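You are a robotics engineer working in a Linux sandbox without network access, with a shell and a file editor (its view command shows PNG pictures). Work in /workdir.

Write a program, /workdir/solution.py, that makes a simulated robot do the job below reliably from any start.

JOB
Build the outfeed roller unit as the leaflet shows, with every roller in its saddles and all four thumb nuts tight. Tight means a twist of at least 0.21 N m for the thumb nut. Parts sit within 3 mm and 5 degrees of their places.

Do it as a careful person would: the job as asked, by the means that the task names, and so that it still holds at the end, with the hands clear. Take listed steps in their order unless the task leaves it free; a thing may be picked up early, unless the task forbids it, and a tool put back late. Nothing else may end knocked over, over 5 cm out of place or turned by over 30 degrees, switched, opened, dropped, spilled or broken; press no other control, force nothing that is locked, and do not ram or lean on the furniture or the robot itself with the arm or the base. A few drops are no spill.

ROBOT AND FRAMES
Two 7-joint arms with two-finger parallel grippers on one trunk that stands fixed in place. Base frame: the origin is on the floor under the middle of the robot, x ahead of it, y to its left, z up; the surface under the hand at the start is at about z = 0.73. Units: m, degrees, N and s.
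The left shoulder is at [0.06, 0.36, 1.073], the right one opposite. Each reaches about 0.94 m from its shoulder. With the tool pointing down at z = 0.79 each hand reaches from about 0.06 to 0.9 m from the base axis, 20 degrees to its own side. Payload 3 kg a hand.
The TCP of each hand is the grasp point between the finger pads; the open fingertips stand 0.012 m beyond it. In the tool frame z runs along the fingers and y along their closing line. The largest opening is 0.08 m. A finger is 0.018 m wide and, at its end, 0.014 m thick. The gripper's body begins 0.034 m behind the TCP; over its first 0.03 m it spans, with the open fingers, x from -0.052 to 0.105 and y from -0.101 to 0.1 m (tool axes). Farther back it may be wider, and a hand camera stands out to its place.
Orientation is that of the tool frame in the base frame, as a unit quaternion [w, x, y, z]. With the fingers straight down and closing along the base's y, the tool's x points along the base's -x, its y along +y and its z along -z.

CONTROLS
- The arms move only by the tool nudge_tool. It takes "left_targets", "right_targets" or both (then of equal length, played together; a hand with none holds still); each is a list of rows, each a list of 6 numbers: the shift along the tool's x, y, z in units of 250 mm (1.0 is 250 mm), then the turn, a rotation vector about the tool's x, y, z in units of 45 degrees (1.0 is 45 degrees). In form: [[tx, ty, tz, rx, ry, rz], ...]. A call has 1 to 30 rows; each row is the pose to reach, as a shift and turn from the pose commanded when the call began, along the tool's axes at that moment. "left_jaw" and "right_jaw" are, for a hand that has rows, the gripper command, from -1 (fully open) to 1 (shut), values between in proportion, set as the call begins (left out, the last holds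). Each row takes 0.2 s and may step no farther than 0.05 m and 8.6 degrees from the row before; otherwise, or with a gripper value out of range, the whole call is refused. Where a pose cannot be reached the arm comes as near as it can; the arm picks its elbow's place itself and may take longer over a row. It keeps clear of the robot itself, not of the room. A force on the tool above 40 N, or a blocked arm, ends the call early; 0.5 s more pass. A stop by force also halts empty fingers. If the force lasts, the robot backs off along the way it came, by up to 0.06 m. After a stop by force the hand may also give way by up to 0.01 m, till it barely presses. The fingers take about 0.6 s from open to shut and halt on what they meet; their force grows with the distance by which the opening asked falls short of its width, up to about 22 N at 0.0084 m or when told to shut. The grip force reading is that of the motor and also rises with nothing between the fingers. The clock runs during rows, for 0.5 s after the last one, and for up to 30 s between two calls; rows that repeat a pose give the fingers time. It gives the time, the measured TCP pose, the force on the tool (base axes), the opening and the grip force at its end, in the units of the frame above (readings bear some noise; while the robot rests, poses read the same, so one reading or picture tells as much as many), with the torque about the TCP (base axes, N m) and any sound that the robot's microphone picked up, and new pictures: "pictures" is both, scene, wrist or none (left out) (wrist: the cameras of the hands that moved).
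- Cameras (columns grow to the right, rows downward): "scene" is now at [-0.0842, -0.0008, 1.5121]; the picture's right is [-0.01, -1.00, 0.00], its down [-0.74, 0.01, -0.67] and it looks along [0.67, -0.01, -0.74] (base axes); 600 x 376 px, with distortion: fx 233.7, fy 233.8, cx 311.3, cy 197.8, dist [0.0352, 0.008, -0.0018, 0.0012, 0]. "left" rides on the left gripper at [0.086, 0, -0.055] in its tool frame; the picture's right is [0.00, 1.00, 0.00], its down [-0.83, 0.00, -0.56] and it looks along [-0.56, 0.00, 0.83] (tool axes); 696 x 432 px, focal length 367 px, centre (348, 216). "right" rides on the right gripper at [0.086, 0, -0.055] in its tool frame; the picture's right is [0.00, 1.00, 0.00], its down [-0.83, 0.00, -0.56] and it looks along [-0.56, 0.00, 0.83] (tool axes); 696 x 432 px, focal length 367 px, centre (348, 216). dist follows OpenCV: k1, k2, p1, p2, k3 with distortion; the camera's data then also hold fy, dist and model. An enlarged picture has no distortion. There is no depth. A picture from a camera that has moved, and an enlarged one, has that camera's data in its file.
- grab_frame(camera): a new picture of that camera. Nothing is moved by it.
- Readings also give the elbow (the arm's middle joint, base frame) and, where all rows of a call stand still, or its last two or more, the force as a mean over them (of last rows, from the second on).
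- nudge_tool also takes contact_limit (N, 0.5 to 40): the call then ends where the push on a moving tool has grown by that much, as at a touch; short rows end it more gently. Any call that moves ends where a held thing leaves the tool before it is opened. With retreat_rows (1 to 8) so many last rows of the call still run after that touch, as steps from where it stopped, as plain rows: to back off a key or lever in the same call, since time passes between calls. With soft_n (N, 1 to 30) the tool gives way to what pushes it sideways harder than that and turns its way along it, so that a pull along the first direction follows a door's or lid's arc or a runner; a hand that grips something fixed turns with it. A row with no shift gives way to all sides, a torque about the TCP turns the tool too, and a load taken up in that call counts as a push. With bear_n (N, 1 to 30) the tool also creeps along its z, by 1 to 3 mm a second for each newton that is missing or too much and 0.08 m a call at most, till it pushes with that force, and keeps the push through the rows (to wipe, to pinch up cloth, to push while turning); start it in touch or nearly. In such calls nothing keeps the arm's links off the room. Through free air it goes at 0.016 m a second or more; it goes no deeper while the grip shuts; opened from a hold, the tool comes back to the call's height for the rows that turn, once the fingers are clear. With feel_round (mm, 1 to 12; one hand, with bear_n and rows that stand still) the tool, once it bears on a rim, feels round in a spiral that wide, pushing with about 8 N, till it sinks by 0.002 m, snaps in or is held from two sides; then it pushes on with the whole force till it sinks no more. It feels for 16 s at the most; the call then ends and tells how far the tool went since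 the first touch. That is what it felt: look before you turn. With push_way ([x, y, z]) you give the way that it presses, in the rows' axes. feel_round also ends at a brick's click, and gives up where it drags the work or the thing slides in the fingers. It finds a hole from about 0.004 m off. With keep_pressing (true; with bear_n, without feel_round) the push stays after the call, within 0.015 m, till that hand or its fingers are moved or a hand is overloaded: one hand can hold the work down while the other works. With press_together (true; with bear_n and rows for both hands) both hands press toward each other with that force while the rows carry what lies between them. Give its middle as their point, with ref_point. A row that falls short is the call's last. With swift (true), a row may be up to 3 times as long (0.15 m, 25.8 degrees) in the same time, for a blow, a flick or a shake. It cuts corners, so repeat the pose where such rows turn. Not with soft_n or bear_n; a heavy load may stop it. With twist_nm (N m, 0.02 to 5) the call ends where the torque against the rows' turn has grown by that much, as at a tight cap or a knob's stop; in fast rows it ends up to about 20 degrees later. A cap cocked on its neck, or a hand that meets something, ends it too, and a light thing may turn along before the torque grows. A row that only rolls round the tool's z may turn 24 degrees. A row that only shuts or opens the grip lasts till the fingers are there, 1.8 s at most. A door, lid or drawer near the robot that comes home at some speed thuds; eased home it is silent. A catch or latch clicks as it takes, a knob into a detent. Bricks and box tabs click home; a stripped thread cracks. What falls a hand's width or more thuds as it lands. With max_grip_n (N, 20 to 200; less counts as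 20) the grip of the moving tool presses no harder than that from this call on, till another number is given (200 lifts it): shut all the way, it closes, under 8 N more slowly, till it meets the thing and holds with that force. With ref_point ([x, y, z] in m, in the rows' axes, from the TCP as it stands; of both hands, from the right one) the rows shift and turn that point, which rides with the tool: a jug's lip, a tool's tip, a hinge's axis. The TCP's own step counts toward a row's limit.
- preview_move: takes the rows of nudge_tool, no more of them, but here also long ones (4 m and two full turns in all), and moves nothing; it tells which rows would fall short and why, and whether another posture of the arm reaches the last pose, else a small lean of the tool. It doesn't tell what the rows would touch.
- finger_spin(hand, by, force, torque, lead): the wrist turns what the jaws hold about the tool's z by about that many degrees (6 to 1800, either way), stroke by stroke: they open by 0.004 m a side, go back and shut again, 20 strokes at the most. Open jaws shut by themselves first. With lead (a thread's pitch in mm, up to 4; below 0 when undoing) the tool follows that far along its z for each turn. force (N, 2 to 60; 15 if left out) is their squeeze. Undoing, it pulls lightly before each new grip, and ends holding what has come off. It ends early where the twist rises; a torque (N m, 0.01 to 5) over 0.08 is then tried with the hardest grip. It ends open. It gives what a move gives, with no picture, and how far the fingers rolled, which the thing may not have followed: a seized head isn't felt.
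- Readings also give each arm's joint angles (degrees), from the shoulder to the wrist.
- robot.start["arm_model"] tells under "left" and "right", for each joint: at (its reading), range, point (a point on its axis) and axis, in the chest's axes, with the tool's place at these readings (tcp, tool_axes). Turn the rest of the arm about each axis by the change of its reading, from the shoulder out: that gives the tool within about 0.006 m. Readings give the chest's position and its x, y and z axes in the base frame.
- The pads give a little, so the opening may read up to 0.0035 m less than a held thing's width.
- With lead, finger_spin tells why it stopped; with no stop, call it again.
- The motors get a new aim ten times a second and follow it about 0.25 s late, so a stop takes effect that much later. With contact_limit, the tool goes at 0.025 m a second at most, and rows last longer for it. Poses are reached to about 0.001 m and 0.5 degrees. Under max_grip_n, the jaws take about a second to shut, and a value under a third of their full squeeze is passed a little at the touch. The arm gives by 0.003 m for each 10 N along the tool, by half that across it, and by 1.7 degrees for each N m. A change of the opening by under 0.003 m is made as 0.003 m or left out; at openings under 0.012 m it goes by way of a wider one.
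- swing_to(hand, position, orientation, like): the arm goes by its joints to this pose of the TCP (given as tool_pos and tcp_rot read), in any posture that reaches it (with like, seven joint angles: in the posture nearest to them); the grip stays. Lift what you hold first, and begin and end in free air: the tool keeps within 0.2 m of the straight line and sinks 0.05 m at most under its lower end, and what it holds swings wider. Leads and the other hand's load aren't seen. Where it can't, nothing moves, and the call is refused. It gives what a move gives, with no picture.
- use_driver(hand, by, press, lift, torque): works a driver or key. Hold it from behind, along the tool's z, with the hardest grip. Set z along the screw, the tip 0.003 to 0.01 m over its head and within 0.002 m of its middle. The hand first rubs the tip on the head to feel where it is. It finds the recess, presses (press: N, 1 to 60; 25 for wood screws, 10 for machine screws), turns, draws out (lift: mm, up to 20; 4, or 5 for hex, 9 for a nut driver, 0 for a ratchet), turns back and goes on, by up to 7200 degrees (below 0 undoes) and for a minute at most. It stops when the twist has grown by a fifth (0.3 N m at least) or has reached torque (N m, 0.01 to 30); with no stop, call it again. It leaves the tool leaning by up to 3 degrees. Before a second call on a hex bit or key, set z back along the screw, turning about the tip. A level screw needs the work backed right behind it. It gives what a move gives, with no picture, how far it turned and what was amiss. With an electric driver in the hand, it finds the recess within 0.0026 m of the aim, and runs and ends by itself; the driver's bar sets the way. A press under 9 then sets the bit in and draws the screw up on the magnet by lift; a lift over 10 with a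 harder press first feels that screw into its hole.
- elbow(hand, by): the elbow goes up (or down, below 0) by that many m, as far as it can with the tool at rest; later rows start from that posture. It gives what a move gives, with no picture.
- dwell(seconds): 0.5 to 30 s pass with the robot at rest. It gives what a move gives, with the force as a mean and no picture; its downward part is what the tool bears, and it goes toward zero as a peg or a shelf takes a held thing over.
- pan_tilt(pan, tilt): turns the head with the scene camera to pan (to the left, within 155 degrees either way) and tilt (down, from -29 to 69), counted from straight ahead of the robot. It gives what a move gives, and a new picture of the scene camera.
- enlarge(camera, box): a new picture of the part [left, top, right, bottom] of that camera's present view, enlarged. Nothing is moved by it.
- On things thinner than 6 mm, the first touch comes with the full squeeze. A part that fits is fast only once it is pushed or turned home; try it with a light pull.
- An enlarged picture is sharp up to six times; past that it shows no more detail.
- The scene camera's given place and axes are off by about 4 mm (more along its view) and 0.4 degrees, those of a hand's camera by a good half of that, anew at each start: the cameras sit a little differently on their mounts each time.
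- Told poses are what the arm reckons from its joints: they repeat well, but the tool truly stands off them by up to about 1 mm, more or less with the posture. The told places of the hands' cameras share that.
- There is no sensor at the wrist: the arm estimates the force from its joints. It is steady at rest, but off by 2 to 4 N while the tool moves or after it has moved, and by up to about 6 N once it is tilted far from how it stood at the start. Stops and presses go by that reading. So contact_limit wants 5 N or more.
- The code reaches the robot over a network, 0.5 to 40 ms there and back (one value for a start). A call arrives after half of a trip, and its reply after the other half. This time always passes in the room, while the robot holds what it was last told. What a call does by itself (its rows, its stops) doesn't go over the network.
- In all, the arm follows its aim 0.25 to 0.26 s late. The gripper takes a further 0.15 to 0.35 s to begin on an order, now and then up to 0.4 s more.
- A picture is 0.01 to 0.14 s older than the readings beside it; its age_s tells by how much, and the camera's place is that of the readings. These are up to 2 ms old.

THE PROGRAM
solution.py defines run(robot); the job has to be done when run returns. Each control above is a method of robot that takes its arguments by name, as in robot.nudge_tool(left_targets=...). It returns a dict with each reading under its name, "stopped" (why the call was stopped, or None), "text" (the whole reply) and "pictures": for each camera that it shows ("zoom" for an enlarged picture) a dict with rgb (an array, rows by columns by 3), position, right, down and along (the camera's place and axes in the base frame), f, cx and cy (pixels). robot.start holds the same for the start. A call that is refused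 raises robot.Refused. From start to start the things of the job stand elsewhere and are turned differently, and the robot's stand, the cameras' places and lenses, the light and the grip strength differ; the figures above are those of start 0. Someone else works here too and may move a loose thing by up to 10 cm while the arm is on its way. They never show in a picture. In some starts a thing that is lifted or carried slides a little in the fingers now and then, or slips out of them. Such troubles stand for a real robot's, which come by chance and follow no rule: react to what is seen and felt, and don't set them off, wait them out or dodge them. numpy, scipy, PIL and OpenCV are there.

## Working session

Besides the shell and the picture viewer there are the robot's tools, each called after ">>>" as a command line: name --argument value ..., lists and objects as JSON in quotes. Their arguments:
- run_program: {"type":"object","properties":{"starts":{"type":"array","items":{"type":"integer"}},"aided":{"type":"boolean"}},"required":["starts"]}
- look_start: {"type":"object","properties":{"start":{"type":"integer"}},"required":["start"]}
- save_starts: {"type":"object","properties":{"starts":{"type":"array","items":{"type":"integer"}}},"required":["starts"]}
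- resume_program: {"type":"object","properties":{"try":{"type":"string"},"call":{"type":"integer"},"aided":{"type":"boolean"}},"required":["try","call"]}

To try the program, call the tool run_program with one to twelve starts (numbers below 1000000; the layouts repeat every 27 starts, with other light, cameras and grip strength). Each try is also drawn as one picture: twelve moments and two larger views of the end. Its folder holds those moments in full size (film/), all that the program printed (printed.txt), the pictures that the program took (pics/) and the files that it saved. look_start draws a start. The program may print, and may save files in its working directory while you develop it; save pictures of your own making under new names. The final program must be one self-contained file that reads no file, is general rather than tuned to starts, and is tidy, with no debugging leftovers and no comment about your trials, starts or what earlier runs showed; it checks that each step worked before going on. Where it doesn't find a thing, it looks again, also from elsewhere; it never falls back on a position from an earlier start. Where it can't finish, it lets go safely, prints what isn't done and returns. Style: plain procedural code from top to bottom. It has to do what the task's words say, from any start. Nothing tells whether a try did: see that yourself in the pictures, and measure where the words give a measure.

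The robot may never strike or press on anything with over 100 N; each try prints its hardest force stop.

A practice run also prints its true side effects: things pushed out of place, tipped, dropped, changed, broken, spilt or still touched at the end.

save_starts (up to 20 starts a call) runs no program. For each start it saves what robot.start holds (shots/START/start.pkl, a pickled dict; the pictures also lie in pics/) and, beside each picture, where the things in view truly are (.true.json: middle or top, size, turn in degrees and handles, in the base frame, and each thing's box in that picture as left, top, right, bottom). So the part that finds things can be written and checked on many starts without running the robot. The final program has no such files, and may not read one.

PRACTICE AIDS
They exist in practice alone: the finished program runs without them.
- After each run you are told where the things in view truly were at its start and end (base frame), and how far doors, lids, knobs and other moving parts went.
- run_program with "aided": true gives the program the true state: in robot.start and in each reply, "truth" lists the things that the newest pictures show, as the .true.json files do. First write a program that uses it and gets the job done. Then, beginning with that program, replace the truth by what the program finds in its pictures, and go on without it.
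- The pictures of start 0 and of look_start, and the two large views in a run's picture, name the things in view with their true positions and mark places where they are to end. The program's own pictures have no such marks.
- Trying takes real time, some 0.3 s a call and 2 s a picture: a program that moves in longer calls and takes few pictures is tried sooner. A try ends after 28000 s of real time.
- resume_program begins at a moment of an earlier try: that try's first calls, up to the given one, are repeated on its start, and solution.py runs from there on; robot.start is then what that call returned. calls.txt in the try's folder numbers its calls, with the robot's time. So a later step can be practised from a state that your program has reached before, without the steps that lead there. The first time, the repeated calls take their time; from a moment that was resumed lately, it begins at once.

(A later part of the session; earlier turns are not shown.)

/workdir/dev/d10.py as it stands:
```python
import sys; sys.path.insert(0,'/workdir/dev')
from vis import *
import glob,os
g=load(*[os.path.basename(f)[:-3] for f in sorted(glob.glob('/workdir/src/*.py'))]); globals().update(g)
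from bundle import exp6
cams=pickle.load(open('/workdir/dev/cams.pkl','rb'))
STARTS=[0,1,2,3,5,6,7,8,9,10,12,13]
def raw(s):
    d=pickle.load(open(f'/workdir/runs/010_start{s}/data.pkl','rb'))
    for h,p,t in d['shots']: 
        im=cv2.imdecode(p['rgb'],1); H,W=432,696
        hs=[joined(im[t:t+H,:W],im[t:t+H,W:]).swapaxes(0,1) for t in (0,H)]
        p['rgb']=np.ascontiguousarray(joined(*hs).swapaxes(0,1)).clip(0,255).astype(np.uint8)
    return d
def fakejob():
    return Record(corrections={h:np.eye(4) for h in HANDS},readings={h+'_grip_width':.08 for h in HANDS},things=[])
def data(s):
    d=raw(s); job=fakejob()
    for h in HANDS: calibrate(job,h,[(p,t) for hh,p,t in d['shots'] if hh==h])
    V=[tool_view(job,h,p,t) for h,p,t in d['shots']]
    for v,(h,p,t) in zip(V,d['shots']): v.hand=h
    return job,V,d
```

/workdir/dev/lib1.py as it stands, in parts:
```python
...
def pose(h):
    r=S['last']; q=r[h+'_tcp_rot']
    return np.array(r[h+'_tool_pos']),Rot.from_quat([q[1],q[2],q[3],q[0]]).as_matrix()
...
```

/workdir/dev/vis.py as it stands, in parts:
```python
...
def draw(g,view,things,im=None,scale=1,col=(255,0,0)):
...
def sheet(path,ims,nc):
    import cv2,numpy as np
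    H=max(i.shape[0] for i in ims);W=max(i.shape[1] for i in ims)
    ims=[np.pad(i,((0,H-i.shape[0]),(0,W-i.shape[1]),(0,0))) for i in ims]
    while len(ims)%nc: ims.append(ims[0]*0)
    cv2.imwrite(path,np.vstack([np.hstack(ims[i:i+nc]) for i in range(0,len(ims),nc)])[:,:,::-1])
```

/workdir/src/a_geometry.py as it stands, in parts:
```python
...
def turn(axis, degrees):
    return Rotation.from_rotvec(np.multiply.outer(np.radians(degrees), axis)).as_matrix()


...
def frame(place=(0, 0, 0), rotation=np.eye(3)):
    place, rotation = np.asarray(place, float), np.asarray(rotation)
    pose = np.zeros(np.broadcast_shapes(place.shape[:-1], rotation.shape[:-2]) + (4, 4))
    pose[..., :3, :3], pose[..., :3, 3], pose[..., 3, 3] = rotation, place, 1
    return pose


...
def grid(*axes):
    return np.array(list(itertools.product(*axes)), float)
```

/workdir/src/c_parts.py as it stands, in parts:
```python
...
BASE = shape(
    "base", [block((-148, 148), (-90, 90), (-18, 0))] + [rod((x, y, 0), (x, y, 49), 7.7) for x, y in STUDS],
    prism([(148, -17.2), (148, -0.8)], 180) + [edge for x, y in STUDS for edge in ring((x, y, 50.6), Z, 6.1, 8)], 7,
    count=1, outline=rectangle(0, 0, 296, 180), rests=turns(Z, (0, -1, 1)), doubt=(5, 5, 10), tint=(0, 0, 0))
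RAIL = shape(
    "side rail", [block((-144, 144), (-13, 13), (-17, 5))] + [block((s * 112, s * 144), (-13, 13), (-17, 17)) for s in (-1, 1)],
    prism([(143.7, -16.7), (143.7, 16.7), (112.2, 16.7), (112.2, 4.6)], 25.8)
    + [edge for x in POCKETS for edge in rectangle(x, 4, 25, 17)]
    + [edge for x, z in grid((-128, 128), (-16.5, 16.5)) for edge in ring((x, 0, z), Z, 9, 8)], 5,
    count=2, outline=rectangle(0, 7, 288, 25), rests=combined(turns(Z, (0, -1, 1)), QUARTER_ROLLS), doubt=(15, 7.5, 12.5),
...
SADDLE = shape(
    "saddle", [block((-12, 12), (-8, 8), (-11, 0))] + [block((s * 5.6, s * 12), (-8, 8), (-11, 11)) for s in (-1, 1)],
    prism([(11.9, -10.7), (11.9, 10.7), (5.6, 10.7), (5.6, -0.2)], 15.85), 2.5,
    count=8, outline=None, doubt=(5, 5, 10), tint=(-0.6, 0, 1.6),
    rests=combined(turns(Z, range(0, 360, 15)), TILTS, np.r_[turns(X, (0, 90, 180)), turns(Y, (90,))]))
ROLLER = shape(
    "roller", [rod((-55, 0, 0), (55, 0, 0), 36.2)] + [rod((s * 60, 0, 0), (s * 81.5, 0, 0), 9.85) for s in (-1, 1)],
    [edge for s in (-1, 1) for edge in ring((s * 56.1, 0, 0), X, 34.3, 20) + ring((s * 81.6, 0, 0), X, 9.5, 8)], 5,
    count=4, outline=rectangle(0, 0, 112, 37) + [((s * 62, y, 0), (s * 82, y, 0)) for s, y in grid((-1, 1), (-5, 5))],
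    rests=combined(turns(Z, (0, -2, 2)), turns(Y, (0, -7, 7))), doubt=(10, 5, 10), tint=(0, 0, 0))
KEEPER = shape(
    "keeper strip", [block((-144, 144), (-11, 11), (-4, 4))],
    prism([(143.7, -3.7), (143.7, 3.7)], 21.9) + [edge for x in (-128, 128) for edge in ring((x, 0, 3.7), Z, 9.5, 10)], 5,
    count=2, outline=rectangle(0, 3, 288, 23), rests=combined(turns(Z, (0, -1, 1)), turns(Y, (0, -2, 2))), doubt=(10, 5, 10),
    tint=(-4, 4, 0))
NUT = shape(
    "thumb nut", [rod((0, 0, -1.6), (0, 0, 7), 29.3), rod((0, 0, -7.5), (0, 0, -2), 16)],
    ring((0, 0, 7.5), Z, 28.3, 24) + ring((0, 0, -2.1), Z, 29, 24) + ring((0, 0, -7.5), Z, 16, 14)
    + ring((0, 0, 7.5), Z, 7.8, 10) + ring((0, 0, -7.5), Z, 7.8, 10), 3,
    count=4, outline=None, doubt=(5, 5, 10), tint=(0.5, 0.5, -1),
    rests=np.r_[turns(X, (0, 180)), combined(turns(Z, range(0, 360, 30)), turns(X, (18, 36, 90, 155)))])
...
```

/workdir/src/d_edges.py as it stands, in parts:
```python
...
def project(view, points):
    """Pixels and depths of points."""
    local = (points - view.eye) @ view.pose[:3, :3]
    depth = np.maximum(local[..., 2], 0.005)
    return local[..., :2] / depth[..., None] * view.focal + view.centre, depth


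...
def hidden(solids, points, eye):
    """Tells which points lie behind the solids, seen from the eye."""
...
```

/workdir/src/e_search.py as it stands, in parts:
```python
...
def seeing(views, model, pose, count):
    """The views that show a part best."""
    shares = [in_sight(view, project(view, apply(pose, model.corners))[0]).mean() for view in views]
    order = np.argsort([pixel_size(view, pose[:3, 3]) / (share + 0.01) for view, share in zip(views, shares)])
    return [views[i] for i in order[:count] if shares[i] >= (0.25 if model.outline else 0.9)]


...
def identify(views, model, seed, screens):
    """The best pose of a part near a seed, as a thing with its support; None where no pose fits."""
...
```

```bash
cd /workdir; cut -c1-110 runs/009_start0/printed.txt | grep -v '^ *$' | awk '{print $1,$2,$5,$9,$10,$11}' | paste - - - | head -20; tail -7 runs/009_start0/printed.txt | cut -c1-200; grep -i -E 'roll|twist|stroke' runs/008_start0/printed.txt | cut -c1-260 | tail -8
```

```text
start 277.5 M w 0.0427 [0.5952,	roll 3 -114.0 -0.08] w 0.0427	roll 3 -116.7 -0.03] w 0.0427
roll -3 -113.8 -0.15] w 0.0427	roll -3 -110.9 -0.07] w 0.0427	grip 282.8 M w 0.0277 [0.5952,
roll -2 -109.1 -0.18] w 0.0275	roll -2 -107.2 -0.26] w 0.0275	roll -2 -105.2 -0.3] w 0.0275
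roll -2 -103.5 -0.33] w 0.0275	roll -2 -101.4 -0.47] w 0.0275	roll -2 -99.2 -0.33] w 0.0275
roll -2 -97.3 -0.25] w 0.0275	roll -2 -94.9 -0.29] w 0.0275	roll -4 -91.1 -0.09] w 0.0275
roll -4 -86.9 -0.27] w 0.0275	roll -4 -83.1 -0.18] w 0.0275	roll -4 -78.8 -0.05] w 0.0275
roll -4 -74.9 -0.14] w 0.0275	roll -4 -70.9 -0.1] w 0.0275	roll 3 -73.7 -0.05] w 0.0275
roll 3 -76.9 -0.08] w 0.0275	roll 3 -79.8 -0.05] w 0.0275	roll 3 -82.7 -0.03] w 0.0275
roll 3 -85.7 -0.13] w 0.0275	roll 3 -88.5 0.04] w 0.0275	roll 3 -91.8 -0.01] w 0.0275
roll 3 -94.6 0.13] w 0.0275	roll 3 -97.7 0.06] w 0.0275	roll 3 -100.6 0.11] w 0.0275
roll 3 -103.4 0.13] w 0.0275	roll 3 -106.3 0.19] w 0.0275	roll 3 -109.4 0.28] w 0.0277
roll 3 -112.3 0.25] w 0.028	roll 3 -115.4 0.01] w 0.0283	roll 3 -118.4 0.21] w 0.0285
roll 3 -121.4 0.03] w 0.0286	roll 3 -124.5 0.0] w 0.0286	roll 3 -127.6 -0.11] w 0.0286
roll 3 -130.5 -0.17] w 0.0285	roll 3 -133.5 0.0] w 0.0285	roll 3 -136.8 -0.05] w 0.028
open 316.9 M w 0.04 [0.5955,	0.3 2.0 the wrist rose to	spun 328.5 M w 0.0437 [0.5956,
0.45 360.0 4   	spun 360.6 M w 0.0426 [0.5951,	0.6 360.0 4   
spun 391.4 M w 0.0426 [0.594,		
open 316.9 yaw -136.8 M [0.1, -0.37, -0.01] w 0.04 [0.5955, -0.0685, 0.8211] -8.3 None
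0.3 2.0 2 stopped: the twist at the wrist rose to the torque asked for
spun 328.5 yaw -145.9 M [0.23, -0.24, -0.04] w 0.0437 [0.5956, -0.0686, 0.8212] 0.2 the twist at the wrist rose to the torque asked for
0.45 360.0 4 strokes: 4
spun 360.6 yaw -146.7 M [-0.02, -0.22, -0.13] w 0.0426 [0.5951, -0.0691, 0.821] -2.0 None
0.6 360.0 4 strokes: 4
spun 391.4 yaw -147.4 M [0.03, -0.35, -0.08] w 0.0426 [0.594, -0.068, 0.8205] -0.9 None
['stopped', 'text', 't', 'left_tool_pos', 'left_tcp_rot', 'left_contact_force', 'left_mean force', 'left_moment', 'left_grip_width', 'left_finger_force', 'left_joint angles', 'left_elbow', 'right_tool_pos', 'right_tcp_rot', 'right_contact_force', 'right_mean f
fingers rolled: 900.0
strokes: 6
['stopped', 'text', 't', 'left_tool_pos', 'left_tcp_rot', 'left_contact_force', 'left_mean force', 'left_moment', 'left_grip_width', 'left_finger_force', 'left_joint angles', 'left_elbow', 'right_tool_pos', 'right_tcp_rot', 'right_contact_force', 'right_mean f
fingers rolled: 244.0
strokes: 5
stopped: the twist at the wrist rose to the torque asked for
['stopped', 'text', 't', 'left_tool_pos', 'left_tcp_rot', 'left_contact_force', 'left_mean force', 'left_moment', 'left_grip_width', 'left_finger_force', 'left_joint angles', 'left_elbow', 'right_tool_pos', 'right_tcp_rot', 'right_contact_force', 'right_mean f
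```

```bash
cd /workdir; grep -E 'right_tool_pos|fingers rolled|strokes|^t:|right_contact|nut' runs/008_start0/printed.txt | cut -c1-160 | tail -32; sed -n 1,30p dev/exp2.py | cut -c1-200
```

```text
t: 173.6
right_tool_pos: [0.5941, -0.0683, 0.8247]
right_contact_force: [-2.4, -1.4, 1.0]
fingers rolled: 1090.0
strokes: 7
['stopped', 'text', 't', 'left_tool_pos', 'left_tcp_rot', 'left_contact_force', 'left_mean force', 'left_moment', 'left_grip_width', 'left_finger_force', 'left_
t: 233.7
right_tool_pos: [0.5945, -0.0688, 0.8219]
right_contact_force: [-1.9, -0.5, 0.1]
fingers rolled: 900.0
strokes: 6
['stopped', 'text', 't', 'left_tool_pos', 'left_tcp_rot', 'left_contact_force', 'left_mean force', 'left_moment', 'left_grip_width', 'left_finger_force', 'left_
t: 277.5
right_tool_pos: [0.595, -0.0681, 0.8216]
right_contact_force: [-1.3, -0.9, -0.8]
fingers rolled: 244.0
strokes: 5
['stopped', 'text', 't', 'left_tool_pos', 'left_tcp_rot', 'left_contact_force', 'left_mean force', 'left_moment', 'left_grip_width', 'left_finger_force', 'left_

def tr(r,name):
    for t in r.get('truth',[]) or []:
        if name in t['name']: print('   ',t['name'],t['centre'],t['yaw'],t.get('tilt'))
def P(p,yaw=0,pitch=0,roll=0): return frame(p,turn(Z,yaw)@DOWN@turn(X,roll)@turn(Y,pitch))
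def go(job,h,*g,**kw):
    ok=move(job,h,*g,**kw); m=tool_pose(job,h); r=job.readings
    print(h,ok,r['t'],'err',np.round((m-g[-1])[:3,3]*1e3,1),np.round(Rotation.from_matrix(m[:3,:3]@g[-1][:3,:3].T).as_rotvec(degrees=True),2),'w',r[h+'_grip_width'],'F',r[h+'_contact_force'],r[h+'_joi
def prev(job,h,*goals):
    r=job.robot.preview_move(**{h+'_targets':rows_to(job,h,goals)}); print({k:v for k,v in r.items()})
def pnp(job,h,a,b,w0,w1,entry,name,off=(0,0,0),z=.87):
    up=lambda p:shifted(p,(0,0,z-p[2,3]))
    go(job,h,up(a),width=w0); go(job,h,shifted(a,(0,0,.02)),pictures='wrist'); go(job,h,a,contact_limit=8)
    print('grip',set_jaws(job,h,0,pictures='wrist'))
    b=shifted(b,off)
    go(job,h,up(a),pictures='wrist'); go(job,h,up(b),shifted(b,(0,0,entry+.004)),pictures='wrist')
    go(job,h,shifted(b,(0,0,-.004)),contact_limit=6,pictures='both'); tr(job.readings,name)
    if w1:
        set_jaws(job,h,w1); go(job,h,up(b),pictures='both'); tr(job.readings,name)
def run(robot):
    job=Record(robot=robot,readings=dict(robot.start),aim={},shoulders={h:np.array([.06,.36*SIDE[h],1.073]) for h in HANDS})
    for h in HANDS: follow_aim(job,h)
    xb,yb=.668,.06
    park=lambda h:go(job,h,P((.35,.5*SIDE[h],1.05)))
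    park('left'); h='right'
    prev(job,h,P((.805,yb,.86),90),P((.805,yb,.755),90)); prev(job,h,P((.531,yb,.86),90),P((.531,yb,.755),90));prev(job,h,P((.531,yb,.86),90),P((.531,yb,.755),180),P((.531,yb,.755),270))
    pnp(job,h,P((.531,yb,.755),90),P((xb-.074,yb,.773),90),.05,.04,.052,'rail',(.001,.001,0))
    park('right'); h='left'
    pnp(job,h,P((.805,yb,.755),-90,0,-8),P((xb+.074,yb,.773),-90),.05,.04,.052,'rail',(0,0,0))
    park('left'); h='right'
```

```bash
cd /workdir; cat > /tmp/a.py <<'EOF'
import sys; sys.path.insert(0,'/workdir/dev')
from d10 import *
for m in (BASE,RAIL,SADDLE,ROLLER,KEEPER,NUT):
    ever=np.zeros(len(m.points),bool)
    for e in grid((-.3,0,.3),(-.3,0,.3),(-.3,.3)):
        ever|=~hidden(m.solids,m.points,e[None])
    print(m.name,len(ever),(~ever).sum(),np.unique(np.round(m.points[~ever][:,2]*1e3,1)))
job,V,d=data(6)
t=[t for t in d['truth'] if 'rail' in t['name']][0]
r=identify(V,RAIL,frame(t['centre'],turn(Z,90)),())
v=seeing(V,RAIL,r.pose,1)[0]
im=draw(g,v,[(RAIL,r.pose)],scale=2); c=(project(v,r.pose[None,:3,3])[0][0]*2).astype(int)
sheet('/workdir/v/a.png',[im[max(c[1]-450,0):c[1]+450,max(c[0]-650,0):c[0]+650]],1)
EOF
python3 /tmp/a.py
```

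```text
base 312 0 []
side rail 400 96 [-16.5   4.   16.5]
saddle 140 0 []
roller 56 0 []
keeper strip 268 0 []
thumb nut 82 0 []
```

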